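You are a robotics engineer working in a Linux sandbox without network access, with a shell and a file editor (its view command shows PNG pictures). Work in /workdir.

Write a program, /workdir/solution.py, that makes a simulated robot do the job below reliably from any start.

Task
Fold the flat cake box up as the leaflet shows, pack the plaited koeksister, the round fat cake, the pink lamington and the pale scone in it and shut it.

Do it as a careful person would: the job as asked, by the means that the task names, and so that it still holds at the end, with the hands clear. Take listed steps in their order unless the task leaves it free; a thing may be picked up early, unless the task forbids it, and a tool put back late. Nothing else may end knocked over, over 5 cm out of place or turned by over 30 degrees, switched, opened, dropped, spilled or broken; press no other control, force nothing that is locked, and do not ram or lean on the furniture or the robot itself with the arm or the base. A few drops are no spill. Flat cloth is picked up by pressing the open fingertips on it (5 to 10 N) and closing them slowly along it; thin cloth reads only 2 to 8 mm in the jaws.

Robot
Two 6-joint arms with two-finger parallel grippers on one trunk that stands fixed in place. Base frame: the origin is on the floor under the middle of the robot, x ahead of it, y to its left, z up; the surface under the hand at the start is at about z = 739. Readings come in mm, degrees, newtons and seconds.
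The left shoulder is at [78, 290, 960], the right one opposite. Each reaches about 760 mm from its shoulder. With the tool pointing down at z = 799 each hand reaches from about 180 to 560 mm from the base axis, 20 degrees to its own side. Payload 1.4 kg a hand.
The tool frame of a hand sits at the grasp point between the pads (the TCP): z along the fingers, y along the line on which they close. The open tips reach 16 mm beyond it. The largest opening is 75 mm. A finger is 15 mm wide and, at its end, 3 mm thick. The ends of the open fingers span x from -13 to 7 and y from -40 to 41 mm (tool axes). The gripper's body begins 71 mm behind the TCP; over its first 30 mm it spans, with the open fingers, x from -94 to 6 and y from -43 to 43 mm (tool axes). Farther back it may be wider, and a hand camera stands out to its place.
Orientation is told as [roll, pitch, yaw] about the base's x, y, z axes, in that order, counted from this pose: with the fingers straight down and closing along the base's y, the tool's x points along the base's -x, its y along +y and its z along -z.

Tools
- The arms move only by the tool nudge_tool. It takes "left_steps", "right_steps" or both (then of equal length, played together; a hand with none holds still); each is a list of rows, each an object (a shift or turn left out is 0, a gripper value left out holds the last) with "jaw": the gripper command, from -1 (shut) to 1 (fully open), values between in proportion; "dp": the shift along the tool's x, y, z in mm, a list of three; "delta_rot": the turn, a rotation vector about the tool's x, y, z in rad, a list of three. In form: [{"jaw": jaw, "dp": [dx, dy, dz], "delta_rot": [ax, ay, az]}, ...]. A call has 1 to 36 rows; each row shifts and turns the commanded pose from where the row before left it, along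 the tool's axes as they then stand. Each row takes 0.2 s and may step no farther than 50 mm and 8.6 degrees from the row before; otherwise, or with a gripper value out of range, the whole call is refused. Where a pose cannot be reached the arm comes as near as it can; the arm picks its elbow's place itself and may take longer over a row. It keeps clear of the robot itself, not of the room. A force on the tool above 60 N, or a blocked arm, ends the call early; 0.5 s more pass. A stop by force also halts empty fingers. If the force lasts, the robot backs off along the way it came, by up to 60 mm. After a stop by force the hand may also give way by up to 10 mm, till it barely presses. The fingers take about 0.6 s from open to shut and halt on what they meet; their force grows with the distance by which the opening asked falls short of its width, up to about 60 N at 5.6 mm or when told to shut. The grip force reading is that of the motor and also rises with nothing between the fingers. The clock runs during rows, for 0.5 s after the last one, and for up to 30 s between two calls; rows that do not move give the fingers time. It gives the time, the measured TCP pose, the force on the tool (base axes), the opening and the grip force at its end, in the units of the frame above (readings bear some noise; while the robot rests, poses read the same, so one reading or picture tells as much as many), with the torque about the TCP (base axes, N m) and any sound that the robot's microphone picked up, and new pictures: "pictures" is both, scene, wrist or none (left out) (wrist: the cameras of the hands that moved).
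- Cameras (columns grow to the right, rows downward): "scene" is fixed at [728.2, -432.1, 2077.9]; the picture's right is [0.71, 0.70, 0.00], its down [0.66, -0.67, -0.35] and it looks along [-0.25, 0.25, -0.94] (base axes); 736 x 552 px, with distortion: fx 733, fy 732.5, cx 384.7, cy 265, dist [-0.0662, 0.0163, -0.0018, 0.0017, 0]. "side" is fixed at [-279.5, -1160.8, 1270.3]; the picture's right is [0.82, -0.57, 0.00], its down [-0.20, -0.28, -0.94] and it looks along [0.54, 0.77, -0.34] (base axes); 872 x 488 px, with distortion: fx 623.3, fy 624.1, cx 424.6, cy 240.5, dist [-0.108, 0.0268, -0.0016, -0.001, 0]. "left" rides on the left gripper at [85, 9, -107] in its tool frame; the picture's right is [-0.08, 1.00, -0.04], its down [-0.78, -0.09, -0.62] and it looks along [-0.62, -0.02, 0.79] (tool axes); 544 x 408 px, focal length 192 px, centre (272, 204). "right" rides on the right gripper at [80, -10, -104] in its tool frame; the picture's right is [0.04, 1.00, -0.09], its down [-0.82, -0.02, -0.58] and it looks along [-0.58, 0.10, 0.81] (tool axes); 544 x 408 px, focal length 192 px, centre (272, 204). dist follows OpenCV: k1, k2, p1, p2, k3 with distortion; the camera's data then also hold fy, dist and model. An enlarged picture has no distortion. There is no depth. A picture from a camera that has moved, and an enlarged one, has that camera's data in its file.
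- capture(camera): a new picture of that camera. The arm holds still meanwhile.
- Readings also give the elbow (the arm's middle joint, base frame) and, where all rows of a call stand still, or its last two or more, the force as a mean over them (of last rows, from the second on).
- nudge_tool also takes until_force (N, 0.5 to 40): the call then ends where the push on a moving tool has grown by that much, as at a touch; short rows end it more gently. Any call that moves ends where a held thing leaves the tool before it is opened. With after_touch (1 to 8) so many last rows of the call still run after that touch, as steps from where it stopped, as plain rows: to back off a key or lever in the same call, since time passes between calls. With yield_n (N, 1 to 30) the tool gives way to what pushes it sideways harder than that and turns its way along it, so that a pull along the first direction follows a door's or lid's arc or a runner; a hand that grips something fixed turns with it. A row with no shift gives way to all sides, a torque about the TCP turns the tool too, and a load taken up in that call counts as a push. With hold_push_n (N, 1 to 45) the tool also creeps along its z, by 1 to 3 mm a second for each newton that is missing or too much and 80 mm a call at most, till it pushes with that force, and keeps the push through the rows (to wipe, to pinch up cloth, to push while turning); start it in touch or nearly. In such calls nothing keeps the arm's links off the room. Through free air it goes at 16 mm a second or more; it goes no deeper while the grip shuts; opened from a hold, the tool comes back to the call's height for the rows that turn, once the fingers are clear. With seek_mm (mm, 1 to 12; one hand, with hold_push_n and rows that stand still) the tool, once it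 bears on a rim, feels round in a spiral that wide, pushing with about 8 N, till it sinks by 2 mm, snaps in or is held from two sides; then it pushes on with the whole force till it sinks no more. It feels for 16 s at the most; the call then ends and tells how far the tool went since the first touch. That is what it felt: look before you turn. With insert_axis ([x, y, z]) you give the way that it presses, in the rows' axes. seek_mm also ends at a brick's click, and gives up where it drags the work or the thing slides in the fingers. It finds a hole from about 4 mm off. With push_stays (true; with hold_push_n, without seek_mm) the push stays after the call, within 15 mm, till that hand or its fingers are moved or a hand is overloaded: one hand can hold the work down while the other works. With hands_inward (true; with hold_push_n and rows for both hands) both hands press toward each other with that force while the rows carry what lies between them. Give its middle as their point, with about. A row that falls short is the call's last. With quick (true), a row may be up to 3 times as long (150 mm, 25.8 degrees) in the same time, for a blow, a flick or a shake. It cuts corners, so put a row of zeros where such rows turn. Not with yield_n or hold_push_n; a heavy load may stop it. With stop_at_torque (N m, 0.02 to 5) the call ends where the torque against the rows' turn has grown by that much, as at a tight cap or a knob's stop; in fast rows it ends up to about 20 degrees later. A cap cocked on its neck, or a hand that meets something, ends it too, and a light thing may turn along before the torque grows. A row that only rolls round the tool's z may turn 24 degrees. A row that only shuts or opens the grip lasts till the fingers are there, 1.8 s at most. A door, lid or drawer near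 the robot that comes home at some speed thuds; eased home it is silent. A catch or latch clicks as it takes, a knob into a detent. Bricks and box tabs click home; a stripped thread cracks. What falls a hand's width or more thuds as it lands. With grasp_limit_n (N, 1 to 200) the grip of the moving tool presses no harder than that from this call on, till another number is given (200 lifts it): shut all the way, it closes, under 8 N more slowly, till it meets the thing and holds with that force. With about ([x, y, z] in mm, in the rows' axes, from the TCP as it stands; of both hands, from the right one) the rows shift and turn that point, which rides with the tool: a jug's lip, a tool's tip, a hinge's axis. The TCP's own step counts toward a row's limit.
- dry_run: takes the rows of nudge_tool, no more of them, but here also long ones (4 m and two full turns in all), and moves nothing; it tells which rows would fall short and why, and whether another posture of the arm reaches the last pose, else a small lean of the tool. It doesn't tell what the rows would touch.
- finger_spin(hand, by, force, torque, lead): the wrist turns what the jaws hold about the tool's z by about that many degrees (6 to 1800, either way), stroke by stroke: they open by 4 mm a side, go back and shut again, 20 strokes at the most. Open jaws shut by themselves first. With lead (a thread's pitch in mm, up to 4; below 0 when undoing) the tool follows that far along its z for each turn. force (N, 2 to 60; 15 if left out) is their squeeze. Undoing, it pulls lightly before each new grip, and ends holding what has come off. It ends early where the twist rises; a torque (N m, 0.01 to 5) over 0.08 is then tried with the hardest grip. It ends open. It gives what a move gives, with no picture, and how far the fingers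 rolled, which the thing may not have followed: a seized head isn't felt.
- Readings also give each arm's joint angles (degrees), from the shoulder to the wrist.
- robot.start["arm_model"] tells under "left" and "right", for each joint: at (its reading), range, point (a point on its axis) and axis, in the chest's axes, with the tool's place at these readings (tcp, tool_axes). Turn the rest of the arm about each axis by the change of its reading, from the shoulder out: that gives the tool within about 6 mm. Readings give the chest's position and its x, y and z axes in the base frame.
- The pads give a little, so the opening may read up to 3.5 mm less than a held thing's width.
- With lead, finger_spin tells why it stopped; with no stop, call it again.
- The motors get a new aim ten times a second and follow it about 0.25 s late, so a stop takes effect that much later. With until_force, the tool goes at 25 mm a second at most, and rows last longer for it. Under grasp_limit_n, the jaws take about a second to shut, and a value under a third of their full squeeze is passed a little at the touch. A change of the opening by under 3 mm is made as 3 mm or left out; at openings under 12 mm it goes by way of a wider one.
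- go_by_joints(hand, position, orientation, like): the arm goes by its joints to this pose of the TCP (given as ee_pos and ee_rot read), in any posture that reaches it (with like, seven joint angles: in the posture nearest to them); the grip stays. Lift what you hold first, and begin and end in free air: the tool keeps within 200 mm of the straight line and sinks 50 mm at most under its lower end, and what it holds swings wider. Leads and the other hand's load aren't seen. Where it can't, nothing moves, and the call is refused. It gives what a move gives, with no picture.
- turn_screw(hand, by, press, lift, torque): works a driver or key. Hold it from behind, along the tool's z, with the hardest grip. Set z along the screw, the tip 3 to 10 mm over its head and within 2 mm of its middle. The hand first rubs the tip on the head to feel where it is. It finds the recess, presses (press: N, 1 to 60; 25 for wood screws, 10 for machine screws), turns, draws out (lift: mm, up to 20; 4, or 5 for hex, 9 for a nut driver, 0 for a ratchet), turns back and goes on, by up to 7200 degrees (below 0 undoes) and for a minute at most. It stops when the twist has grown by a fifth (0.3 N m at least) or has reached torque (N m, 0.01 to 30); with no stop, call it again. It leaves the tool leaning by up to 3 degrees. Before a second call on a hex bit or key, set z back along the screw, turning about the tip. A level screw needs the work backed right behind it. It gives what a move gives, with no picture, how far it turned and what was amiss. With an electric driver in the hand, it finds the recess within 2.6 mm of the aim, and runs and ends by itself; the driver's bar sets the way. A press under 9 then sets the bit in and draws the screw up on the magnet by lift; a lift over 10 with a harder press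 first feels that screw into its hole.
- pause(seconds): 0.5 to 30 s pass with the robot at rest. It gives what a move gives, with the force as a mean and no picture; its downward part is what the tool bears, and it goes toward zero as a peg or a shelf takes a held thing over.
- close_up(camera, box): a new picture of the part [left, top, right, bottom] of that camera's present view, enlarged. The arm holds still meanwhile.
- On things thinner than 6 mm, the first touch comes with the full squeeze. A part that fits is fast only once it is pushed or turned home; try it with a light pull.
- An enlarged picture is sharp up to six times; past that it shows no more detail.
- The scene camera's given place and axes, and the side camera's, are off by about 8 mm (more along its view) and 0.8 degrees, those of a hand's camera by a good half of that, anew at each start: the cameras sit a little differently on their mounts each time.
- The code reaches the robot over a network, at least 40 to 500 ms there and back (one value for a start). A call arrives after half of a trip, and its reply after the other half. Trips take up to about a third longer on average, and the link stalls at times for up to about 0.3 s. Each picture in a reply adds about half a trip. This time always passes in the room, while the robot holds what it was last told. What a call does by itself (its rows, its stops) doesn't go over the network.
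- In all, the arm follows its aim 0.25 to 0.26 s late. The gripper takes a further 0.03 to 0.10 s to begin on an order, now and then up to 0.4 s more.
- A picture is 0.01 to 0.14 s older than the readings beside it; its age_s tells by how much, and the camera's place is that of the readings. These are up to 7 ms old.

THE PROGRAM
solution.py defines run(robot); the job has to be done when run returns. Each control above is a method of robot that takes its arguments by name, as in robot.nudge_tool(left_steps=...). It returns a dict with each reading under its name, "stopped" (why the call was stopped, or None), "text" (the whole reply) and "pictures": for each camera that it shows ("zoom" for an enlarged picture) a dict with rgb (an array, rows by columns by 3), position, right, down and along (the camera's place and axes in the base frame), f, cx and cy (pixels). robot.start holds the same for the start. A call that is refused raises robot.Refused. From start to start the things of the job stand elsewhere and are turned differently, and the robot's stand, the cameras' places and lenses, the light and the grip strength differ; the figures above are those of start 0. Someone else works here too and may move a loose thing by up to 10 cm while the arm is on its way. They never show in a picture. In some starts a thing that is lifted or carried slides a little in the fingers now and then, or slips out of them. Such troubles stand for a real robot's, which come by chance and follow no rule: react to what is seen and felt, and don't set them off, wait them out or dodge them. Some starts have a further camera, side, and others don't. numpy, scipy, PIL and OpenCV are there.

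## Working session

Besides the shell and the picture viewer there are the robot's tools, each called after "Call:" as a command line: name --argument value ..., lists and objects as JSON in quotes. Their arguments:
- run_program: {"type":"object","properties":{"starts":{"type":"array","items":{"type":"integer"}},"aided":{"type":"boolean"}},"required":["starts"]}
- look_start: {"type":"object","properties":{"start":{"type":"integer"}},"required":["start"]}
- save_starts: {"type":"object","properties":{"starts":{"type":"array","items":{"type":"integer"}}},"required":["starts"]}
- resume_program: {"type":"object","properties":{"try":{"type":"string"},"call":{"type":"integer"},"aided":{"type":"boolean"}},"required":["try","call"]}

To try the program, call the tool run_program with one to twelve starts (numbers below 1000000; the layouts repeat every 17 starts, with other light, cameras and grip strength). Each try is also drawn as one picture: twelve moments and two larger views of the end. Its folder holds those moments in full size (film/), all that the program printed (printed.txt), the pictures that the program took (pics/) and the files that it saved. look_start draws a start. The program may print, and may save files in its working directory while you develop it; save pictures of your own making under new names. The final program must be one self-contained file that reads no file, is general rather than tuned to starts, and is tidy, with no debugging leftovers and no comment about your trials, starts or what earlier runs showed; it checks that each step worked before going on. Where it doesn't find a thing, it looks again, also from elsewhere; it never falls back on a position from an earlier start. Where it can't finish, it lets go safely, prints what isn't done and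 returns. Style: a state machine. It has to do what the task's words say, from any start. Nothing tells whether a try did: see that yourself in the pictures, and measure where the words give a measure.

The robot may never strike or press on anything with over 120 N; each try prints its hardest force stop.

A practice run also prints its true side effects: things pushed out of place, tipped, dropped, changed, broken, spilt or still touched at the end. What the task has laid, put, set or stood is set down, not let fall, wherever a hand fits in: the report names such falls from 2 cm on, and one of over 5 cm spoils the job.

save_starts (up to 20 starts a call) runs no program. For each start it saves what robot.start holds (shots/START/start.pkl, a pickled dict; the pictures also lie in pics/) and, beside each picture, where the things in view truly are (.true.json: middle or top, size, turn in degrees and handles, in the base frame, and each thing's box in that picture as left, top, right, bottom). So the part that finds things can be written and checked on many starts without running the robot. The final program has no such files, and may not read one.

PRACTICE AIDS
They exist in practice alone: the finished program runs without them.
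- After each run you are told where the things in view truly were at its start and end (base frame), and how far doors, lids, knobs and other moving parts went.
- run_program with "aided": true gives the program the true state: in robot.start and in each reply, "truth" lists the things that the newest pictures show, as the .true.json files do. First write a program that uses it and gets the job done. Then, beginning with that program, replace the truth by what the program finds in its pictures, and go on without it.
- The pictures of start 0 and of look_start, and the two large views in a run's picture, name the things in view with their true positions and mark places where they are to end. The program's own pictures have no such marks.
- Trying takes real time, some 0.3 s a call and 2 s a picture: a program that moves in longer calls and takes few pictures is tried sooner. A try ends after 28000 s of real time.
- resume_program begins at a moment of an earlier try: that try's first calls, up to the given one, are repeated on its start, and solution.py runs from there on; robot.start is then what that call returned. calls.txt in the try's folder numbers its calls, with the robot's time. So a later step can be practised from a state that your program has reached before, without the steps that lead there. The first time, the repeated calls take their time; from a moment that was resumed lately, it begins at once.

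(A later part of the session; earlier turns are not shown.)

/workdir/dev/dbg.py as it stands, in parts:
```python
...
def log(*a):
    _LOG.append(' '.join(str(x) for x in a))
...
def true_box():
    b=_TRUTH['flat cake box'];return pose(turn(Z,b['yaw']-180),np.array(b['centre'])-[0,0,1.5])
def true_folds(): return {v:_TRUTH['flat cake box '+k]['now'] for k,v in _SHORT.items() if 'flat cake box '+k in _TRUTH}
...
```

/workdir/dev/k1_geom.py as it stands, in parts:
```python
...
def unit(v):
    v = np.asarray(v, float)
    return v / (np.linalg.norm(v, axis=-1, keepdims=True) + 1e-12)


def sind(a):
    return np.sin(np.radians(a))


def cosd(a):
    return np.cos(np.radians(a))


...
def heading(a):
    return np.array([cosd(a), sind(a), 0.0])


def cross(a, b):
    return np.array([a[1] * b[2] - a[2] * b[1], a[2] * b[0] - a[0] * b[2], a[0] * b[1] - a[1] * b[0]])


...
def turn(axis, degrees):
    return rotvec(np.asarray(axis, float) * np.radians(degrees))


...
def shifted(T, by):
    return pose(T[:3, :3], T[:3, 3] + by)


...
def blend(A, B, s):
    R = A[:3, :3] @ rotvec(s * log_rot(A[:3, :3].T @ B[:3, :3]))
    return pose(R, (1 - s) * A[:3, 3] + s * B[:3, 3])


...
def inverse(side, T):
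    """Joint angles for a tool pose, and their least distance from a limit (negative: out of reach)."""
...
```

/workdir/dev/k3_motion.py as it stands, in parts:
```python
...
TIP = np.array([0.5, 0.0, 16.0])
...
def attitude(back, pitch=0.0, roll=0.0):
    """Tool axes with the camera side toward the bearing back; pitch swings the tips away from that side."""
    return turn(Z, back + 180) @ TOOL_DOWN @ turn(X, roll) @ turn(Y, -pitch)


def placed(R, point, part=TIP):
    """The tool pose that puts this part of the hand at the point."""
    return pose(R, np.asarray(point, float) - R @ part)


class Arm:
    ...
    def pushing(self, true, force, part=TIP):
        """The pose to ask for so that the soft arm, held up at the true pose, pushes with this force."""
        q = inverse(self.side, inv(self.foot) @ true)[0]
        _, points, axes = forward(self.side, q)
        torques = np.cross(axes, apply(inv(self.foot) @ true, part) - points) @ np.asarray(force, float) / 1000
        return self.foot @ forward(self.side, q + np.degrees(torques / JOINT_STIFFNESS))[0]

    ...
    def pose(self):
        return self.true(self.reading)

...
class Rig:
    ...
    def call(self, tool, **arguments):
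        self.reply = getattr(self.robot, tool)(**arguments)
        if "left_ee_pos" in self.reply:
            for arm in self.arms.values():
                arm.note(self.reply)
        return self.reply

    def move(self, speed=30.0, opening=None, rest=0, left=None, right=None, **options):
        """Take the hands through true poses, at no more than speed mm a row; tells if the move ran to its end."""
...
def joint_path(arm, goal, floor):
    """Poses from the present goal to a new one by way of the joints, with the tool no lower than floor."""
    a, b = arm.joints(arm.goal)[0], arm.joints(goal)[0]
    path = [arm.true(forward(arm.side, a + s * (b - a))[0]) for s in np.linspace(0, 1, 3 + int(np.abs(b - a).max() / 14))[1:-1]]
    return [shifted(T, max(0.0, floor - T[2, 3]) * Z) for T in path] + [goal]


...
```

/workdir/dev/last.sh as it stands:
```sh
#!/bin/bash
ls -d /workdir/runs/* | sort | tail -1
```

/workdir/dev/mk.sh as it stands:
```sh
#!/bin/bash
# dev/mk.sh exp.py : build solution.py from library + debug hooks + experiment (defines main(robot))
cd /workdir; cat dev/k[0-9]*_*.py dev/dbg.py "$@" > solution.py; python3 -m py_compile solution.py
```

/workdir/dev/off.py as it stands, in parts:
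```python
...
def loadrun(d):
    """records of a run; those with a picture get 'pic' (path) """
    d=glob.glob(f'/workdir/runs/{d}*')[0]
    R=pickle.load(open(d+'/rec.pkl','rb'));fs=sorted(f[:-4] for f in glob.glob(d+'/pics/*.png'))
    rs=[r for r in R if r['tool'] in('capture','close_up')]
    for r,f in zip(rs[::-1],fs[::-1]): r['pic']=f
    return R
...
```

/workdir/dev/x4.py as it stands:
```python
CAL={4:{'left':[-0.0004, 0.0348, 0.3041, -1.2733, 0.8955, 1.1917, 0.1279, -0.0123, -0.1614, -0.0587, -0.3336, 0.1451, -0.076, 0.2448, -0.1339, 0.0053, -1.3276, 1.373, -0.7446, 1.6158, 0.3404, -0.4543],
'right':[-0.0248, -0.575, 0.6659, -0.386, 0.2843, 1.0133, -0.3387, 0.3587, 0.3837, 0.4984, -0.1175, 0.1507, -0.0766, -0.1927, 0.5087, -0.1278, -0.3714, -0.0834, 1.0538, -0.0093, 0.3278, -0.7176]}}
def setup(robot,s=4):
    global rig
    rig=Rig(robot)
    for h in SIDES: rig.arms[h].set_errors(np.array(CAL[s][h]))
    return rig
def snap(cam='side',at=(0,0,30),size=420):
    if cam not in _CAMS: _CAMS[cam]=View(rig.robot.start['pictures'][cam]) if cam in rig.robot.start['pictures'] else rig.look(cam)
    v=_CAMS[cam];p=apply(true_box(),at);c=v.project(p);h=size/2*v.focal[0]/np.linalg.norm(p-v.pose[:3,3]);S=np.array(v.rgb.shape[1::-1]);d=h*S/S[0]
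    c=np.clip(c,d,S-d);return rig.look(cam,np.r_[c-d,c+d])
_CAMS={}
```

View /workdir/pics/m.png

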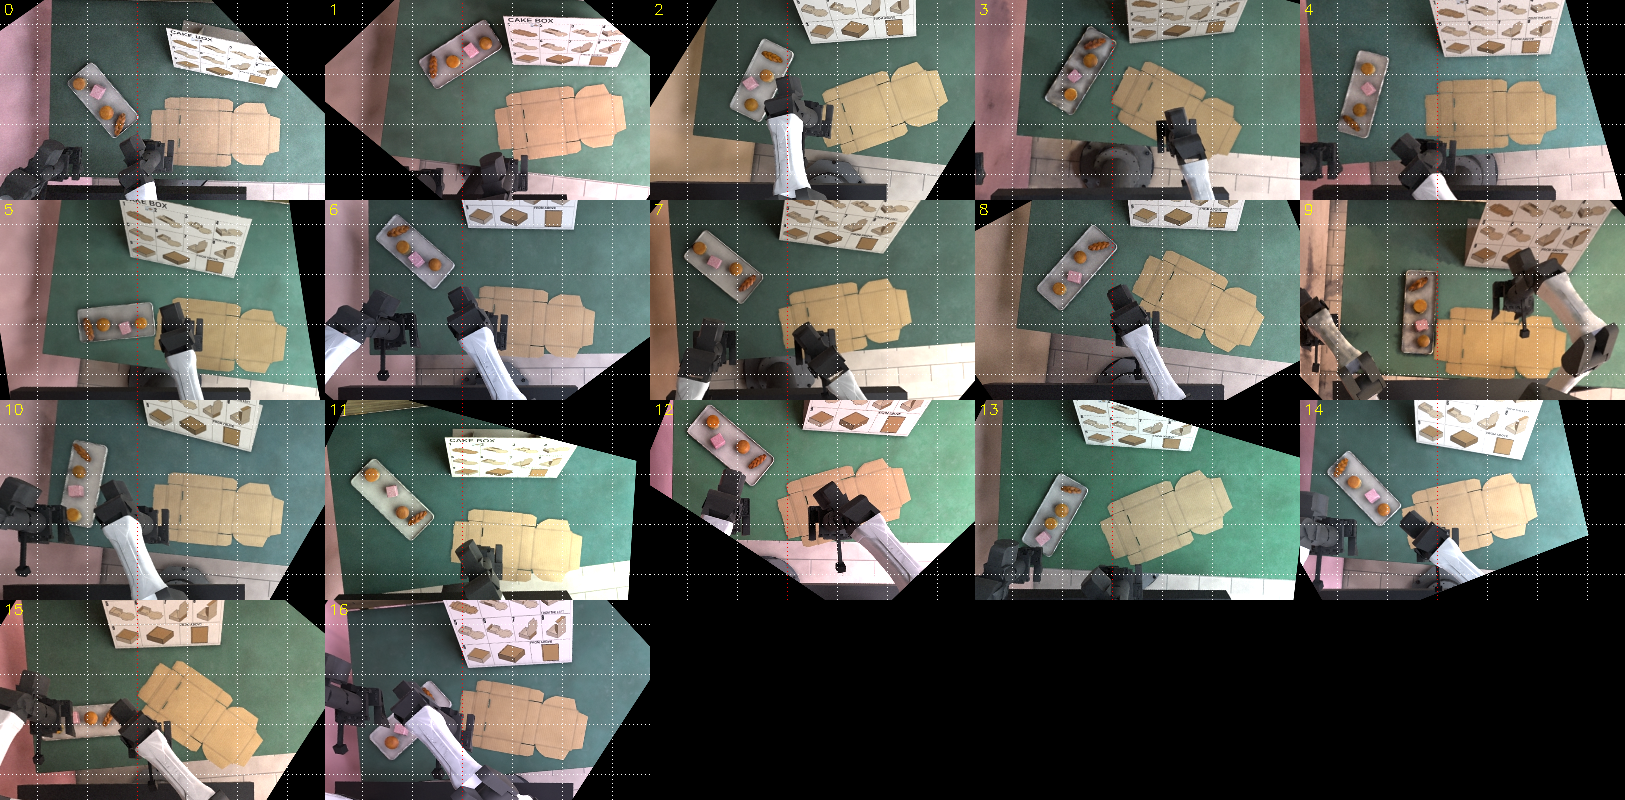

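```bash
cd /workdir
cat > dev/p1.py <<'E'
def pinch(arm,hinge,out,back,top,a=13,w0=75,shut=0,limit=10,push=22,lean=-2.0,pitch=0,clear=65,hold=0,shots=0,opening=8):
    B=true_box()
    o=heading(out);ax=cross(o,Z);R0=attitude(back,pitch);sg=np.sign(R0[:,1]@o);hinge=np.array([*hinge,3.0])
    def hand(w,ang,push=0):
        part=TIP-[0,sg*w/2,0]
        return arm.pushing(B@placed(turn(ax,ang)@R0,hinge-a*o,part),[0,0,-push],part)
    def mv(sp,op,path,**k): rig.move(sp,op,**{arm.side:path},**k)
    H=hand(w0,lean)
    mv(45,w0,joint_path(arm,H@pose(p=(0,0,-clear)),B[2,3]+clear+16),grasp_limit_n=200)
    mv(20,w0,[H,hand(w0,lean,push)],rest=1)
    for k in range(6):
        w=arm.width
        mv(20,shut,[hand(max(shut,w-8),lean,push)],rest=3,grasp_limit_n=limit)
        if w-arm.width<0.5 or rig.reply[arm.side+'_grasp_force']>0.65*limit: break
    for t in np.arange(top,lean+3,-15)[::-1]:
        mv(20,shut,[hand(arm.width,u,push) for u in (max(lean,t-7.5),t)])
    for k in range(4):
        w=arm.width
        mv(20,shut,[hand(w,top,push)],rest=2)
        if w-arm.width<1: break
    if hold: rig.call('pause',seconds=hold)
    if shots: snap('side',(*hinge[:2],30),300)
    w=min(75,arm.width+opening)
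    mv(20,w,[hand(w,top,push/2)],rest=1,grasp_limit_n=200)
    mv(20,75,[hand(75,top*.7,2),hand(75,lean+5,0),hand(75,lean+5)@pose(p=(0,0,-clear))])
def drag(arm,to,back=180):
    for k in range(2):
        B=true_box();H=placed(attitude(back),(0,-50,3))
        if k==0: rig.move(45,75,right=joint_path(arm,shifted(B@H,25*Z),790))
        rig.move(20,right=[B@H,arm.pushing(B@H,[0,0,-6])])
        rig.move(15,right=[arm.pushing(blend(B,to,s)@H,[0,0,-6]) for s in (.25,.5,.75,1)],rest=2)
        rig.move(20,right=[shifted(arm.pose,30*Z)])
E
cat > dev/e7.py <<'E'
def main(robot):
    setup(robot);B=true_box()
    L,R=rig.left,rig.right
    rig.move(45,0,left=joint_path(L,placed(attitude(180),[300,330,960]),900))
    drag(R,pose(p=(375,-220,B[2,3])))
    pinch(R,(-86.5,0),180,270,48,w0=72)
    pinch(R,(-86.5,0),180,270,45,a=20,shut=34)
    pinch(R,(-86.5,0),180,270,15,a=15,w0=60,shots=1)
    pinch(R,(-86.5,0),180,270,15,a=15,w0=60,hold=30)
    pinch(R,(-82.3,-220),180,90,48,w0=64)
    pinch(R,(-82.3,-220),180,90,45,a=20)
    pinch(R,(-82.3,-220),180,90,50,a=20,shots=1)
    snap()
E
dev/mk.sh dev/x4.py dev/p1.py dev/e7.py; cat > dev/lg.sh <<'E'
#!/bin/bash
cd /workdir; cat $(dev/last.sh)/log.txt | sed -E 's/ t[0-9]+ / /; s/,7[34][0-9] y/ y/; s/\|box /|/'
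E
chmod +x dev/lg.sh
```

```text
(no output)
```

Call:
run_program --starts '[4]' --aided true

```text
start 4: the program ran to its end; ended at 150 s after 67 calls; force stops 1, the hardest at 60 N; side effects: cake box right dust is still touched; picture: runs/019_start4/film.png
truly, at the start (base frame, mm): flat cake box middle [428.0, -132.0, 735.0], turned -179.0 degrees; plaited koeksister middle [394.0, 350.0, 748.0], turned -134.0 degrees; flat cake box inside top [428.0, -134.0, 737.0], turned -179.0 degrees; round fat cake middle [446.0, 316.0, 752.0], turned 173.0 degrees; pink lamington middle [529.0, 281.0, 751.0], turned 37.0 degrees; pale scone middle [607.0, 281.0, 752.0], turned 91.0 degrees; flat cake box right front ear middle [314.0, -28.0, 735.0], turned to -0.0 degrees (shut 90.0, open 0.0); flat cake box right side middle [316.0, -135.0, 735.0], turned to 0.0 degrees (shut 90.0, open 0.0); flat cake box front wall middle [425.0, -25.0, 735.0], turned to -0.0 degrees (shut 90.0, open 0.0); flat cake box wall top middle [425.0, 4.0, 735.0], turned to -0.0 degrees (shut 90.0, open 0.0); flat cake box inner wall middle [424.0, 32.0, 735.0], turned to -0.0 degrees (shut 90.0, open 0.0); flat cake box right back ear middle [319.0, -242.0, 735.0], turned to 0.0 degrees (shut 90.0, open 0.0); flat cake box back wall middle [431.0, -239.0, 735.0], turned to -0.0 degrees (shut 90.0, open 0.0); flat cake box left front ear middle [537.0, -22.0, 735.0], turned to -0.0 degrees (shut 90.0, open 0.0); flat cake box left side middle [540.0, -129.0, 735.0], turned to 0.0 degrees (shut 90.0, open 0.0); enamel cake tray middle [509.0, 306.0, 740.0], turned -106.0 degrees
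truly, at the end (base frame, mm): flat cake box middle [406.0, -211.0, 735.0], turned -180.0 degrees; plaited koeksister middle [394.0, 350.0, 748.0], turned -134.0 degrees; flat cake box inside top [406.0, -213.0, 737.0], turned -180.0 degrees; round fat cake middle [446.0, 316.0, 752.0], turned 173.0 degrees; pink lamington middle [529.0, 281.0, 751.0], turned 37.0 degrees; pale scone middle [607.0, 281.0, 752.0], turned 91.0 degrees; flat cake box right lid wing middle [338.0, -424.0, 750.0], turned to 133.8 degrees (shut 90.0, open 0.0); flat cake box lid middle [407.0, -421.0, 735.0], turned to -0.0 degrees (shut 90.0, open 0.0); flat cake box lid flap middle [407.0, -518.0, 735.0], turned to 0.2 degrees (shut 90.0, open 0.0); flat cake box right back ear middle [295.0, -319.0, 740.0], turned to 0.1 degrees (shut 90.0, open 0.0); flat cake box back wall middle [406.0, -319.0, 735.0], turned to 0.0 degrees (shut 90.0, open 0.0); flat cake box left lid wing middle [508.0, -424.0, 735.0], turned to 0.0 degrees (shut 90.0, open 0.0); flat cake box left back ear middle [518.0, -318.0, 735.0], turned to 0.0 degrees (shut 90.0, open 0.0); flat cake box right side middle [294.0, -212.0, 740.0], turned to 10.9 degrees (shut 90.0, open 0.0); flat cake box left side middle [518.0, -211.0, 735.0], turned to 0.0 degrees (shut 90.0, open 0.0); enamel cake tray middle [509.0, 306.0, 740.0], turned -106.0 degrees
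truly, parts that move: flat cake box right front ear turns from 90 (shut) to 0 (open) degrees: -0 at the start, -0 to 0.1 on the way, 0.1 at the end; flat cake box right side turns from 90 (shut) to 0 (open) degrees: 0 at the start, 0 to 50.3 on the way, 10.9 at the end; flat cake box front wall turns from 90 (shut) to 0 (open) degrees: -0 at the start, -0 to 1 on the way, 0.3 at the end; flat cake box wall top turns from 90 (shut) to 0 (open) degrees: -0 at the start, -0 to -0 on the way, -0 at the end; flat cake box inner wall turns from 90 (shut) to 0 (open) degrees: -0 at the start, -0 to -0 on the way, -0 at the end; flat cake box right back ear turns from 90 (shut) to 0 (open) degrees: 0 at the start, 0 to 0.1 on the way, 0.1 at the end; flat cake box back wall turns from 90 (shut) to 0 (open) degrees: -0 at the start, -0.1 to 0.8 on the way, 0 at the end; flat cake box left front ear turns from 90 (shut) to 0 (open) degrees: -0 at the start, -0 to 0.1 on the way, 0 at the end
                        ~~~~~~~~^^^^^^^^^^^^^^^^^^^^^^^^^^^^^
  File "solution.py", line 564, in move
    raise Trouble(short[0])
<run_path>.Trouble: right hand out of reach, approached as far as the arm can: row 1 (row 1: joint 4 at its end (1 is at the shoulder); short by 17.0 mm and 3.0 degrees)
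```

```bash
cd /workdir && dev/lg.sh | sed -E 's/ F\[[^]]*\]//'
```

```text
#1 l[-120.7 462.9 229.2] w0.0 g41 |428,-132 y1
#2 r[-1. -50.3 27.7] w75.1 g0 |428,-132 y1
#3 r[0.3 -50.5 1.9] w74.8 g0 |428,-132 y1
#4 r[-5.7 -59.8 3.7] w74.8 g0 |399,-200 y0
#5 r[-7.4 -58. 32. ] w75.1 g0 |399,-201 y0
#6 r[-2.1 -52.5 2.3] w75.1 g0 |399,-201 y0
#7 r[-3.6 -55.1 3.2] w74.8 g0 |394,-208 y0
#8 r[-6.6 -54. 30.3] w75.1 g0 |394,-209 y0
#9 r[-112.1 -0.5 66.1] w72.1 g0 |394,-209 y0
#10 r[-117.6 0.7 0.6] w72.1 g0 |394,-209 y0
#11 r[-110.4 -0.8 0.6] w58.8 g11 |393,-208 y0
#12 r[-109. -0.7 3.5] w58.5 g11 |393,-208 y0 nS6
#13 r[-103.2 0.3 9. ] w46.2 g0 |394,-208 y0 nS5
#14 r[-89.2 0.8 6.4] w20.7 g0 |392,-207 y0 nS5
#15 r[-78.3 0.3 -0.7] w0.0 g42 |391,-207 y0 nS5
#16 r[-77.9 -0.4 -1.2] w0.0 g42 |391,-207 y0 nS5
#17 r[-81.3 -0.6 4.3] w7.5 g0 |391,-207 y0 nS5
#18 r[-110.8 0.5 68.3] w74.8 g0 |395,-209 y0 nS5
#19 r[-106.3 -0.2 66.1] w74.8 g0 |395,-209 y0 nS5
#20 r[-112. 0.3 0.8] w74.8 g0 |395,-209 y0 nS5
#21 r[-106.4 0.5 0.6] w64.9 g12 |394,-209 y0 nS5
#22 r[-103.9 0.3 9.8] w61.2 g10 |395,-209 y0 nS24
#23 r[-98.1 0.6 16.2] w58.8 g9 |395,-209 y0 nS43
#24 r[-101.6 -0.3 17.8] w47.9 g4 |405,-209 y-1 nS50
#25 r[-101.1 -0.4 17.8] w46.2 g8 |405,-209 y-1 nS50
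#26 r[-101.1 -0.4 17.8] w46.2 g8 |405,-209 y-1 nS50
#27 r[-103.6 -0.4 21.5] w53.7 g0 |405,-209 y-1 nS26
#28 r[-115.4 0.2 68.4] w74.8 g0 |408,-211 y-1 nS26
#29 r[-104.5 -0.7 66.7] w59.8 g0 |408,-211 y-1 nS26
#30 r[-109.9 2. -4.8] w59.8 g0 |411,-212 y-1 TILT4 nS4 F1 B1 nW1
#31 r[-110.1 1.4 0.9] w56.1 g13 |411,-212 y-1 F1 nW1
#32 r[-98.9 2.6 6.2] w36.7 g0 |410,-212 y-1 nS12 F1 nW1
#33 r[-80.7 3.2 0.8] w0.0 g32 |406,-211 y-1 nS12 F1 nW1
#34 r[-79.3 1.9 0.9] w0.0 g32 |406,-211 y-1 nS12 F1 nW1
#36 r[-82.9 1.8 3.3] w7.8 g0 |406,-211 y-1 nS12 F1 nW1
#37 r[-110.1 1.6 68.5] w74.5 g0 |410,-212 y-1 nS12 nW1
#38 r[-104.2 -0.4 67.2] w59.5 g0 |410,-212 y-1 nS12 nW1
#39 r[-105.6 0.1 -3.9] w59.2 g0 |408,-211 y-1 TILT3 nS3 B1 nW1
#40 r[-104.7 -0.1 0.8] w55.1 g11 |408,-211 y-1 nW1
#41 r[-93.8 0.3 5.9] w36.4 g0 |407,-211 y-1 nS11 nW1
#42 r[-76.3 3. 1.1] w0.0 g43 |403,-210 y0 nS11
#43 r[-74.5 1.5 0.8] w0.0 g42 |403,-210 y0 nS11
#44 |403,-210 y0 nS11
#45 r[-78.5 1. 3.2] w7.8 g0 |403,-210 y0 nS11 nW1
#46 r[-104.7 1.7 66.6] w75.1 g0 |407,-212 y-1 nS11 nW1
#47 r[-105.3 -218. 67.2] w63.9 g0 |407,-212 y-1 nS11 nW1
#48 r[-108.2 -219.8 0.4] w63.9 g0 |407,-212 y-1 nS11 nW1
#49 r[-101.6 -218.8 0.2] w50.7 g22 |407,-212 y-1 nS11 nW1
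#50 r[-101.2 -219.1 2.7] w50.7 g11 |407,-212 y-1 nS11 nW7
#51 r[-97.8 -219.7 9. ] w49.3 g10 |407,-212 y-1 nS11 nW25
#52 r[-92.8 -220.1 14. ] w47.3 g7 |407,-212 y-1 nS11 nW44
#53 r[-87. -220.7 16. ] w44.9 g7 |407,-212 y-1 nS11 nW60
#54 r[-86.9 -220.6 15.9] w44.9 g8 |407,-212 y-1 nS11 nW60
#55 r[-91.9 -220.2 20.8] w51.3 g0 |407,-212 y0 nS11 nW30
#56 r[-109.9 -219.2 69.6] w75.1 g0 |407,-212 y0 nS11 nW30
#57 r[-103.1 -220.7 66.5] w75.1 g0 |407,-212 y0 nS11 nW30
#58 r[-107.1 -219.5 0.4] w74.8 g0 |407,-212 y0 nS11 nW30
#59 r[-99.4 -219.1 0.1] w56.8 g1 |407,-212 y0 nS11 nW30
#60 r[-96.1 -219.5 0.7] w52.4 g7 |407,-212 y0 nS11 nW32
#61 r[-93.5 -220.6 8. ] w47.6 g8 |407,-212 y0 nS11 nW51
#62 r[-87.6 -221.1 12. ] w42.8 g7 |407,-212 y0 nS11 nW72
#63 r[-81. -220.9 13.8] w37.4 g6 |407,-212 y0 nS11 nW92
#64 r[-68.5 -222.9 8.3] w22.1 g0 |407,-212 y0 nS11 nW123
#65 r[-64.9 -221.6 4.3] w7.5 g18 |407,-212 y0 nS11 nW147
#66 r[-73.7 -219.7 15.1] w5.4 g2 |407,-212 y0 nS11 nW131 STOP:stopped in row 3 (right hand): the force
#67 r[-71.5 -221. 13.7] w3.1 g6 |406,-211 y0 nS11 nW134 !right hand out of reach, approached as far as the arm can: row 1 (row 1: joint 4
Traceback (most recent call last):
  File "solution.py", line 711, in run
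    try: main(robot)
         ~~~~^^^^^^^
  File "solution.py", line 768, in main
    pinch(R,(-82.3,-220),180,90,45,a=20)
    ~~~~~^^^^^^^^^^^^^^^^^^^^^^^^^^^^^^^
  File "solution.py", line 744, in pinch
    mv(20,shut,[hand(w,top,push)],rest=2)
    ~~^^^^^^^^^^^^^^^^^^^^^^^^^^^^^^^^^^^
  File "solution.py", line 732, in mv
    def mv(sp,op,path,**k): rig.move(sp,op,**{arm.side:path},**k)
                            ~~~~~~~~^^^^^^^^^^^^^^^^^^^^^^^^^^^^^
  File "solution.py", line 564, in move
    raise Trouble(short[0])
<run_path>.Trouble: right hand out of reach, approached as far as the arm can: row 1 (row 1: joint 4 at its end (1 is at the shoulder); short by 17.0 mm and 3.0 degrees)
```

```bash
cd /workdir
cat > dev/p1.py <<'E'
HG={'near side':((-86.5,0),180,50.7),'far side':((86.5,0),0,50.7),'near wing':((-82.3,-222),180,42.2),'far wing':((82.3,-222),0,42.2),'flap':((0,-284.6),270,41.9),'top':((0,132.5),90,55.5),'front':((0,81.5),90,52.5)}
def pinch(arm,name,back,top=30,a=13,w0=75,shut=0,limit=10,push=22,lean=None,pitch=0,clear=45,shots=0):
    B=true_box();hinge,out,b=HG[name]
    o=heading(out);ax=cross(o,Z);R0=attitude(back,pitch);sg=np.sign(R0[:,1]@o);hinge=np.array([*hinge,3.0])
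    if lean is None: lean=-np.degrees(3.3/(w0-8))
    def hand(w,ang,push=0):
        part=TIP-[0,sg*w/2,0]
        return arm.pushing(B@placed(turn(ax,ang)@R0,hinge-a*o-(push>0)*3*Z,part),[0,0,-push],part)
    def mv(sp,op,path,**k): rig.move(sp,op,**{arm.side:path},**k)
    H=hand(w0,lean)
    mv(45,w0,joint_path(arm,H@pose(p=(0,0,-clear)),B[2,3]+clear+16),grasp_limit_n=200)
    mv(20,w0,[H,hand(w0,lean,.1),hand(w0,lean,push)],rest=1)
    for k in range(6):
        w=arm.width
        mv(20,shut,[hand(max(shut,w-8),lean,push)],rest=3,grasp_limit_n=limit)
        if w-arm.width<0.5 or rig.reply[arm.side+'_grasp_force']>0.65*limit: break
    mv(30,shut,[hand(arm.width,t,push) for t in [lean+1.5,*np.arange(top,lean+4,-7)[::-1]]])
    if shots: snap('side',(*hinge[:2],30),300)
    w=min(75,arm.width+14)
    mv(30,w,[hand(arm.width,top,push/2),hand(w,top*.7,2),hand(w,lean+8,0),hand(w,lean+8)@pose(p=(0,0,-clear))],grasp_limit_n=200)
def bend(arm,name,back,to,first=-20,pitch=0,hold=0,shots=0,now=None,r=14,push=4):
    B=true_box();hinge,out,b=HG[name];now=true_folds()[name] if now is None else now
    o=heading(out);ax=cross(o,Z);R0=attitude(back,pitch);sg=np.sign(R0[:,1]@o);hinge=np.array([*hinge,1.5])
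    first=max(first,now-90);spread=b*sind(90+first-now);w=spread+20
    def hand(ang,off=0,r=r,push=0):
        return arm.pushing(B@placed(turn(ax,ang)@R0,hinge,TIP+[0,-sg*off,r]),[0,0,-push])
    def mv(sp,op,path,**k): rig.move(sp,op,**{arm.side:path},**k)
    mv(45,w,joint_path(arm,hand(first,spread/2,b+20),B[2,3]+80)+[hand(first,spread/2)],grasp_limit_n=200)
    mv(6,0,[hand(first)],rest=4,grasp_limit_n=30)
    mv(20,0,[hand(t,push=push) for t in np.linspace(first,to-90,8)],rest=1)
    if hold: rig.call('pause',seconds=hold)
    if shots: snap('side',(*hinge[:2],30),300)
    mv(20,0,[hand(t) for t in np.linspace(to-90,to-114,4)[1:]])
    mv(20,30,[hand(to-114)]*2+[hand(to-114,0,b+25)],grasp_limit_n=200)
def lift(arm,name,back,until=36):
    b=HG[name][2]
    for k in range(7):
        f=true_folds();now=f.get(name,0)+(f['inner'] if name=='top' else 0)
        if now>until: return now
        a=13 if now<8 else min(28,75-10-b*cosd(now));a=min(a,66-b*cosd(now))
        pinch(arm,name,back,a=a,w0=min(75,a+b*cosd(now)+10),clear=b*sind(now)+30)
def drag(arm,to,back=180):
    for k in range(2):
        B=true_box();H=placed(attitude(back),(0,-50,3))
        if k==0: rig.move(45,75,right=joint_path(arm,shifted(B@H,25*Z),790))
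        rig.move(20,right=[B@H,arm.pushing(B@H,[0,0,-6])])
        f=2.5*unit(to[:3,3]-B[:3,3])
        rig.move(15,right=[arm.pushing(blend(B,to,s)@H,f+[0,0,-6]) for s in (.25,.5,.75,1)],rest=2)
        rig.move(20,right=[shifted(arm.pose,30*Z)])
E
cat > dev/e7.py <<'E'
def main(robot):
    setup(robot);B=true_box()
    L,R=rig.left,rig.right
    rig.move(45,0,left=joint_path(L,placed(attitude(180),[300,330,960]),900))
    drag(R,pose(p=(370,-220,B[2,3])))
    now=lift(R,'top',180)
    if now:
        bend(R,'top',180,145,now=now,r=22,shots=1)
    lift(R,'near side',270)
    bend(R,'near side',270,100)
    bend(R,'near side',270,100,hold=30)
    bend(R,'near side',270,114,shots=1)
    lift(R,'far side',270)
    bend(R,'far side',270,120)
    snap()
E
dev/mk.sh dev/x4.py dev/p1.py dev/e7.py
```

```text
(no output)
```

Call:
run_program --starts '[4]' --aided true

```text
start 4: the program ran to its end; ended at 275 s after 125 calls; force stops 0; side effects: none; picture: runs/020_start4/film.png
truly, at the start (base frame, mm): flat cake box middle [428.0, -132.0, 735.0], turned -179.0 degrees; plaited koeksister middle [394.0, 350.0, 748.0], turned -134.0 degrees; flat cake box inside top [428.0, -134.0, 737.0], turned -179.0 degrees; round fat cake middle [446.0, 316.0, 752.0], turned 173.0 degrees; pink lamington middle [529.0, 281.0, 751.0], turned 37.0 degrees; pale scone middle [607.0, 281.0, 752.0], turned 91.0 degrees; flat cake box right front ear middle [314.0, -28.0, 735.0], turned to -0.0 degrees (shut 90.0, open 0.0); flat cake box right side middle [316.0, -135.0, 735.0], turned to 0.0 degrees (shut 90.0, open 0.0); flat cake box front wall middle [425.0, -25.0, 735.0], turned to -0.0 degrees (shut 90.0, open 0.0); flat cake box wall top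 middle [425.0, 4.0, 735.0], turned to -0.0 degrees (shut 90.0, open 0.0); flat cake box inner wall middle [424.0, 32.0, 735.0], turned to -0.0 degrees (shut 90.0, open 0.0); flat cake box right back ear middle [319.0, -242.0, 735.0], turned to 0.0 degrees (shut 90.0, open 0.0); flat cake box back wall middle [431.0, -239.0, 735.0], turned to -0.0 degrees (shut 90.0, open 0.0); flat cake box left front ear middle [537.0, -22.0, 735.0], turned to -0.0 degrees (shut 90.0, open 0.0); flat cake box left side middle [540.0, -129.0, 735.0], turned to 0.0 degrees (shut 90.0, open 0.0); enamel cake tray middle [509.0, 306.0, 740.0], turned -106.0 degrees
truly, at the end (base frame, mm): flat cake box middle [417.0, -219.0, 735.0], turned 180.0 degrees; plaited koeksister middle [394.0, 350.0, 748.0], turned -134.0 degrees; flat cake box inside top [417.0, -220.0, 737.0], turned 180.0 degrees; round fat cake middle [446.0, 316.0, 752.0], turned 173.0 degrees; pink lamington middle [529.0, 281.0, 751.0], turned 37.0 degrees; pale scone middle [607.0, 281.0, 752.0], turned 91.0 degrees; flat cake box left side middle [525.0, -219.0, 750.0], turned to 35.1 degrees (shut 90.0, open 0.0); flat cake box left front ear middle [525.0, -112.0, 750.0], turned to 0.1 degrees (shut 90.0, open 0.0); flat cake box left back ear middle [524.0, -326.0, 750.0], turned to 0.2 degrees (shut 90.0, open 0.0); flat cake box front wall middle [418.0, -111.0, 735.0], turned to 0.1 degrees (shut 90.0, open 0.0); flat cake box back wall middle [417.0, -326.0, 735.0], turned to -0.0 degrees (shut 90.0, open 0.0); flat cake box wall top middle [418.0, -82.0, 735.0], turned to -0.8 degrees (shut 90.0, open 0.0); flat cake box inner wall middle [418.0, -56.0, 746.0], turned to 26.3 degrees (shut 90.0, open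 0.0); flat cake box right side middle [318.0, -218.0, 758.0], turned to 60.4 degrees (shut 90.0, open 0.0); flat cake box right front ear middle [319.0, -110.0, 758.0], turned to 0.0 degrees (shut 90.0, open 0.0); flat cake box right back ear middle [317.0, -325.0, 758.0], turned to 0.0 degrees (shut 90.0, open 0.0)
truly, parts that move: flat cake box right front ear turns from 90 (shut) to 0 (open) degrees: -0 at the start, -0 to 0.1 on the way, 0 at the end; flat cake box right side turns from 90 (shut) to 0 (open) degrees: 0 at the start, 0 to 112.4 on the way, 60.4 at the end; flat cake box front wall turns from 90 (shut) to 0 (open) degrees: -0 at the start, -0.4 to 0.4 on the way, 0.1 at the end; flat cake box wall top turns from 90 (shut) to 0 (open) degrees: -0 at the start, -1.4 to 14.2 on the way, -0.8 at the end; flat cake box inner wall turns from 90 (shut) to 0 (open) degrees: -0 at the start, -0 to 67.4 on the way, 26.3 at the end; flat cake box right back ear turns from 90 (shut) to 0 (open) degrees: 0 at the start, 0 to 0 on the way, 0 at the end; flat cake box back wall turns from 90 (shut) to 0 (open) degrees: -0 at the start, -0.1 to 0.1 on the way, -0 at the end; flat cake box left front ear turns from 90 (shut) to 0 (open) degrees: -0 at the start, -0 to 0.1 on the way, 0.1 at the end
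e].to_reading(T) for T in np.reshape(path, (-1, 4, 4))]
                    ~~~~~~~~~~~~~~~~~~~~~~~~~~^^^
  File "solution.py", line 494, in to_reading
    raise Trouble("the %s arm can't reach %s" % (self.side, true[:3, 3].round()))
<run_path>.Trouble: the right arm can't reach [ 508. -226.  814.]
```

```bash
cd /workdir && dev/lg.sh | sed -E 's/ F\[[^]]*\]//; s/ r\[[^]]*\]//' | awk -F'|' '{if($2!=p||$2=="")print; p=$2}'
```

```text
#1 l[-120.7 462.9 229.2] w0.0 g41 |428,-132 y1
#4 w74.8 g0 |395,-190 y0
#5 w75.1 g0 |394,-190 y0
#7 w74.8 g0 |382,-206 y-1
#12 w59.2 g8 |382,-207 y-1 T14 I26
#13 w73.1 g0 |382,-207 y-1 I7
#16 w64.9 g13 |382,-206 y-1 I7
#17 w59.8 g10 |382,-206 y-1 T13 I37
#18 w73.8 g0 |382,-207 y-1 I14
#21 w66.6 g7 |382,-205 y-1 I14
#22 w57.5 g7 |382,-206 y-1 T10 I46
#23 w71.4 g0 |382,-207 y-1 I19
#26 w64.9 g9 |382,-206 y-1 I19
#27 w56.4 g6 |382,-206 y-1 T10 I54
#28 w70.4 g0 |382,-207 y-1 I23
#31 w65.3 g7 |382,-206 y-1 I23
#32 w54.1 g4 |382,-206 y-1 T9 I64
#33 w67.7 g0 |382,-209 y-1 I27
#36 w66.0 g7 |382,-208 y-1 I27
#37 w50.3 g7 |382,-212 y-1 T5 I67
#38 w64.3 g0 |382,-213 y-1 T-1 I24
#40 w74.8 g0 |382,-213 y-1 I24
#41 w68.0 g7 |382,-211 y-1 I24
#42 w54.4 g8 |382,-212 y-1 T5 I67
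#43 w68.3 g0 |382,-213 y-1 T-1 I26
#46 w63.2 g14 |382,-212 y-1 T-1 I26
#47 w59.2 g10 |382,-212 y-1 nS42 T-1 I26
#48 w73.4 g0 |382,-212 y-1 nS17 T-1 I26
#51 w63.9 g20 |381,-212 y-1 nS17 T-1 I26
#52 w56.1 g9 |381,-212 y-1 nS61 T-1 I26
#53 w70.0 g0 |381,-212 y-1 nS28 T-1 I26
#56 w62.6 g16 |380,-212 y-1 nS28 T-1 I26
#57 w51.0 g6 |381,-212 y-1 nS72 T-1 I26
#58 w64.9 g0 |382,-212 y-1 nS34 T-1 I26
#61 w61.2 g15 |381,-212 y-1 nS34 T-1 I26
#62 w49.0 g7 |381,-212 y-1 nS79 T-1 I26
#63 w62.9 g0 |386,-212 y-1 nS31 T-1 I26
#66 w64.9 g8 |385,-212 y-1 nS31 T-1 I26
#67 w52.0 g6 |385,-212 y-1 nS79 T-1 I26
#68 w66.0 g0 |388,-213 y-1 nS30 T-1 I26
#71 w64.9 g14 |387,-213 y-1 nS30 T-1 I26
#72 w50.7 g5 |390,-212 y-1 nS73 T-1 I26
#73 w64.6 g0 |397,-214 y-1 nS40 T-1 I26
#75 w2.4 g30 |419,-214 y-2 nS66 T-1 I26
#76 w2.4 g30 |418,-214 y-1 nS94 T-1 I26
#77 w2.4 g29 |418,-213 y-1 nS72 T-1 I26
#78 w30.3 g0 |420,-213 y-2 nS47 T-1 I26
#80 w2.0 g56 |434,-214 y-3 nS68 T-1 I26
#81 w2.4 g29 |433,-214 y-3 nS96 T-1 I26
#82 |433,-214 y-3 nS97 T-1 I26
#83 w2.4 g29 |433,-214 y-3 nS74 T-1 I26
#84 w30.3 g0 |433,-214 y-3 nS56 T-1 I26
#86 w2.4 g29 |439,-215 y-3 nS69 T-1 I26
#87 w2.4 g29 |438,-215 y-3 nS112 T-1 I26
#89 w2.4 g29 |437,-216 y-3 nS90 T-1 I26
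#90 w30.3 g0 |442,-217 y-4 nS61 T-1 I26
#93 w58.8 g15 |443,-217 y-4 nS61 T-1 I26
#94 w56.1 g11 |443,-217 y-4 nS61 fS38 T-1 I26
#95 w70.0 g0 |443,-217 y-4 nS61 fS14 T-1 I26
#98 w61.5 g14 |444,-217 y-4 nS61 fS14 T-1 I26
#99 w56.1 g7 |445,-217 y-4 nS61 fS56 T-1 I26
#100 w70.0 g0 |444,-217 y-4 nS61 fS24 T-1 I26
#103 w60.2 g16 |445,-217 y-4 nS61 fS24 T-1 I26
#104 w49.6 g8 |443,-217 y-4 nS61 fS66 T-1 I26
#105 w63.6 g0 |441,-217 y-3 nS61 fS31 T-1 I26
#108 w59.2 g13 |442,-217 y-3 nS61 fS31 T-1 I26
#109 w50.0 g8 |442,-217 y-3 nS61 fS74 T-1 I26
#110 w63.6 g0 |436,-217 y-3 nS60 fS34 T-1 I26
#113 w58.8 g10 |437,-217 y-3 nS60 fS34 T-1 I26
#114 w46.6 g9 |437,-217 y-3 nS60 fS81 T-1 I26
#115 w60.5 g0 |428,-218 y-2 nS60 fS33 T-1 I26
#118 w59.5 g14 |429,-217 y-2 nS60 fS33 T-1 I26
#119 w48.3 g6 |429,-217 y-2 nS60 fS79 T-1 I26
#120 w62.2 g0 |424,-218 y-1 nS60 fS34 T-1 I26
#123 w61.2 g7 |425,-218 y-1 nS60 fS34 T-1 I26
#124 w47.3 g7 |425,-218 y-1 nS60 fS81 T-1 I26
#125 w61.2 g0 |417,-219 y0 nS60 fS35 T-1 I26
Traceback (most recent call last):
  File "solution.py", line 711, in run
    try: main(robot)
         ~~~~^^^^^^^
  File "solution.py", line 788, in main
    bend(R,'far side',270,120)
    ~~~~^^^^^^^^^^^^^^^^^^^^^^
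  File "solution.py", line 753, in bend
    mv(45,w,joint_path(arm,hand(first,spread/2,b+20),B[2,3]+80)+[hand(first,spread/2)],grasp_limit_n=200)
    ~~^^^^^^^^^^^^^^^^^^^^^^^^^^^^^^^^^^^^^^^^^^^^^^^^^^^^^^^^^^^^^^^^^^^^^^^^^^^^^^^^^^^^^^^^^^^^^^^^^^^
  File "solution.py", line 752, in mv
    def mv(sp,op,path,**k): rig.move(sp,op,**{arm.side:path},**k)
                            ~~~~~~~~^^^^^^^^^^^^^^^^^^^^^^^^^^^^^
  File "solution.py", line 541, in move
    paths = {side: [self.arms[side].to_reading(T) for T in np.reshape(path, (-1, 4, 4))]
                    ~~~~~~~~~~~~~~~~~~~~~~~~~~^^^
  File "solution.py", line 494, in to_reading
    raise Trouble("the %s arm can't reach %s" % (self.side, true[:3, 3].round()))
<run_path>.Trouble: the right arm can't reach [ 508. -226.  814.]
```

```bash
cd /workdir
python3 - <<'E'
exec(open('/workdir/dev/off.py').read())
R=loadrun('020')
for n in (75,76,77,78,81,82,83,86,87,89,90):
    r=R[n-1];nx=R[n]
    d=inverse('right',nx['cmd']['right'])[0]-inverse('right',r['read']['right'])[0]
    print(n,d.round(2),[l for l in r['text'].split('\n') if 'right_moment' in l or 'right_wrist' in l])
E
cat > dev/e7.py <<'E'
def main(robot):
    setup(robot);B=true_box()
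    L,R=rig.left,rig.right
    rig.move(45,0,left=joint_path(L,placed(attitude(180),[300,330,960]),900))
    drag(R,pose(p=(345,-220,B[2,3])))
    lift(R,'flap',180,27)
    for k in range(3): bend(R,'flap',180,100,-30)
    for h in (5,25,60,120): log('hold',h);bend(R,'flap',180,100,-30,hold=h)
    for k in range(3): rig.call('pause',seconds=30);log('P',true_folds())
    lift(R,'far side',270,30)
    bend(R,'far side',270,148,-22,shots=1)
    for k in range(2): rig.call('pause',seconds=30);log('P',true_folds())
    snap()
E
python3 - <<'E'
s=open('/workdir/dev/p1.py').read()
s=s.replace("    if hold: rig.call('pause',seconds=hold)\n","    for k in range(0,hold,30): rig.call('pause',seconds=min(30,hold-k))\n")
s=s.replace("""    mv(20,0,[hand(t) for t in np.linspace(to-90,to-114,4)[1:]])
    mv(20,30,[hand(to-114)]*2+[hand(to-114,0,b+25)],grasp_limit_n=200)""","""    e=max(first,0.6*(to-14)-85)
    mv(20,0,[hand(t) for t in np.linspace(to-90,e,6)[1:]])
    mv(20,50,[hand(e)]*3+[hand(e,0,b+25)],grasp_limit_n=200)""")
s=s.replace("w=min(75,arm.width+14)\n    mv(30,w,[hand(arm.width,top,push/2),hand(w,top*.7,2),hand(w,lean+8,0),hand(w,lean+8)@pose(p=(0,0,-clear))],grasp_limit_n=200)","w=75\n    mv(30,w,[hand(arm.width,top,push/2),hand(w,top*.7,4),hand(w,lean+8,0),hand(w,lean+8)@pose(p=(0,0,-clear))],grasp_limit_n=200)")
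open('/workdir/dev/p1.py','w').write(s)
E
dev/mk.sh dev/x4.py dev/p1.py dev/e7.py
```

```text
75 [ 0.44  1.19  0.74  0.57 -2.09  0.43] ['right_wrist_force: [-4.1, 0.8, 3.2]', 'right_moment: [-0.29, -0.32, -0.19]']
76 [ 0.21  2.8   1.16 -0.3  -2.61 -0.29] ['right_wrist_force: [-1.4, -1.2, 11.0]', 'right_moment: [0.17, -0.21, -0.06]']
77 [ 0.44  1.32  1.1  -0.06 -1.77  0.71] ['right_wrist_force: [3.7, 2.6, 3.0]', 'right_moment: [-0.3, -0.05, -0.03]']
78 [ 0.18 -0.02 -0.37  0.14  0.15  0.31] ['right_wrist_force: [2.2, -1.3, -2.6]', 'right_moment: [0.06, -0.05, 0.09]']
81 [ 0.49  2.13  0.72 -0.36 -1.12 -0.21] ['right_wrist_force: [-2.3, -0.1, 6.3]', 'right_moment: [0.02, -0.19, -0.12]']
82 [ 0.53  2.15  0.72 -0.34 -1.03 -0.16] ['right_wrist_force: [-1.6, -0.5, 7.5]', 'right_moment: [0.01, -0.18, -0.14]']
83 [ 0.43  0.88  0.68  0.03 -0.59  0.3 ] ['right_wrist_force: [1.0, 0.9, 6.1]', 'right_moment: [0.54, 0.0, 0.09]']
86 [-0.05  0.44 -0.19  0.78 -0.32  0.15] ['right_wrist_force: [-1.1, -0.1, 0.4]', 'right_moment: [0.02, -0.11, 0.01]']
87 [ 0.12  1.4   0.41 -1.77 -0.27 -0.53] ['right_wrist_force: [-2.8, -1.9, 4.5]', 'right_moment: [0.05, -0.1, -0.03]']
89 [ 0.39  0.1   0.83 -0.88  0.31  0.66] ['right_wrist_force: [4.3, 1.8, 2.2]', 'right_moment: [0.02, 0.11, 0.03]']
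90 [ 0.44 -0.19 -0.39  0.29  0.34  0.62] ['right_wrist_force: [2.6, 1.4, -2.6]', 'right_moment: [0.01, -0.06, 0.0]']
```

Call:
run_program --starts '[4]' --aided true

```text
start 4: the program ran to its end; ended at 484 s after 95 calls; force stops 0; side effects: cake box hangs over the edge; picture: runs/021_start4/film.png
truly, at the start (base frame, mm): flat cake box middle [428.0, -132.0, 735.0], turned -179.0 degrees; plaited koeksister middle [394.0, 350.0, 748.0], turned -134.0 degrees; flat cake box inside top [428.0, -134.0, 737.0], turned -179.0 degrees; round fat cake middle [446.0, 316.0, 752.0], turned 173.0 degrees; pink lamington middle [529.0, 281.0, 751.0], turned 37.0 degrees; pale scone middle [607.0, 281.0, 752.0], turned 91.0 degrees; flat cake box right front ear middle [314.0, -28.0, 735.0], turned to -0.0 degrees (shut 90.0, open 0.0); flat cake box right side middle [316.0, -135.0, 735.0], turned to 0.0 degrees (shut 90.0, open 0.0); flat cake box front wall middle [425.0, -25.0, 735.0], turned to -0.0 degrees (shut 90.0, open 0.0); flat cake box wall top middle [425.0, 4.0, 735.0], turned to -0.0 degrees (shut 90.0, open 0.0); flat cake box inner wall middle [424.0, 32.0, 735.0], turned to -0.0 degrees (shut 90.0, open 0.0); flat cake box right back ear middle [319.0, -242.0, 735.0], turned to 0.0 degrees (shut 90.0, open 0.0); flat cake box back wall middle [431.0, -239.0, 735.0], turned to -0.0 degrees (shut 90.0, open 0.0); flat cake box left front ear middle [537.0, -22.0, 735.0], turned to -0.0 degrees (shut 90.0, open 0.0); flat cake box left side middle [540.0, -129.0, 735.0], turned to 0.0 degrees (shut 90.0, open 0.0); enamel cake tray middle [509.0, 306.0, 740.0], turned -106.0 degrees
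truly, at the end (base frame, mm): flat cake box middle [272.0, -8.0, 735.0], turned -138.0 degrees; plaited koeksister middle [394.0, 350.0, 748.0], turned -134.0 degrees; flat cake box inside top [273.0, -9.0, 737.0], turned -138.0 degrees; round fat cake middle [446.0, 316.0, 752.0], turned 173.0 degrees; pink lamington middle [529.0, 281.0, 751.0], turned 37.0 degrees; pale scone middle [607.0, 281.0, 752.0], turned 91.0 degrees; flat cake box left side middle [352.0, 65.0, 749.0], turned to 33.2 degrees (shut 90.0, open 0.0); flat cake box left front ear middle [279.0, 144.0, 749.0], turned to 0.0 degrees (shut 90.0, open 0.0); flat cake box left back ear middle [424.0, -14.0, 749.0], turned to 0.0 degrees (shut 90.0, open 0.0); flat cake box front wall middle [200.0, 71.0, 735.0], turned to 0.0 degrees (shut 90.0, open 0.0); flat cake box back wall middle [345.0, -87.0, 735.0], turned to -0.0 degrees (shut 90.0, open 0.0); flat cake box wall top middle [180.0, 93.0, 735.0], turned to 0.0 degrees (shut 90.0, open 0.0); flat cake box inner wall middle [161.0, 114.0, 735.0], turned to 0.0 degrees (shut 90.0, open 0.0); flat cake box right side middle [189.0, -84.0, 735.0], turned to 0.0 degrees (shut 90.0, open 0.0); flat cake box left lid wing middle [491.0, -96.0, 736.0], turned to 0.3 degrees (shut 90.0, open 0.0); flat cake box lid middle [413.0, -162.0, 735.0], turned to 0.0 degrees (shut 90.0, open 0.0)
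truly, parts that move: flat cake box right front ear turns from 90 (shut) to 0 (open) degrees: -0 at the start, -0.4 to -0 on the way, -0.4 at the end; flat cake box right side turns from 90 (shut) to 0 (open) degrees: 0 at the start, 0 to 0 on the way, 0 at the end; flat cake box front wall turns from 90 (shut) to 0 (open) degrees: -0 at the start, -0 to -0 on the way, 0 at the end; flat cake box wall top turns from 90 (shut) to 0 (open) degrees: -0 at the start, -0 to -0 on the way, 0 at the end; flat cake box inner wall turns from 90 (shut) to 0 (open) degrees: -0 at the start, -0 to -0 on the way, 0 at the end; flat cake box right back ear turns from 90 (shut) to 0 (open) degrees: 0 at the start, 0 to 0.1 on the way, 0.1 at the end; flat cake box back wall turns from 90 (shut) to 0 (open) degrees: -0 at the start, -0.1 to 0.2 on the way, -0 at the end; flat cake box left front ear turns from 90 (shut) to 0 (open) degrees: -0 at the start, -0 to -0 on the way, 0 at the end
side].to_reading(T) for T in np.reshape(path, (-1, 4, 4))]
                    ~~~~~~~~~~~~~~~~~~~~~~~~~~^^^
  File "solution.py", line 494, in to_reading
    raise Trouble("the %s arm can't reach %s" % (self.side, true[:3, 3].round()))
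<run_path>.Trouble: the right arm can't reach [345.  49. 814.]
```

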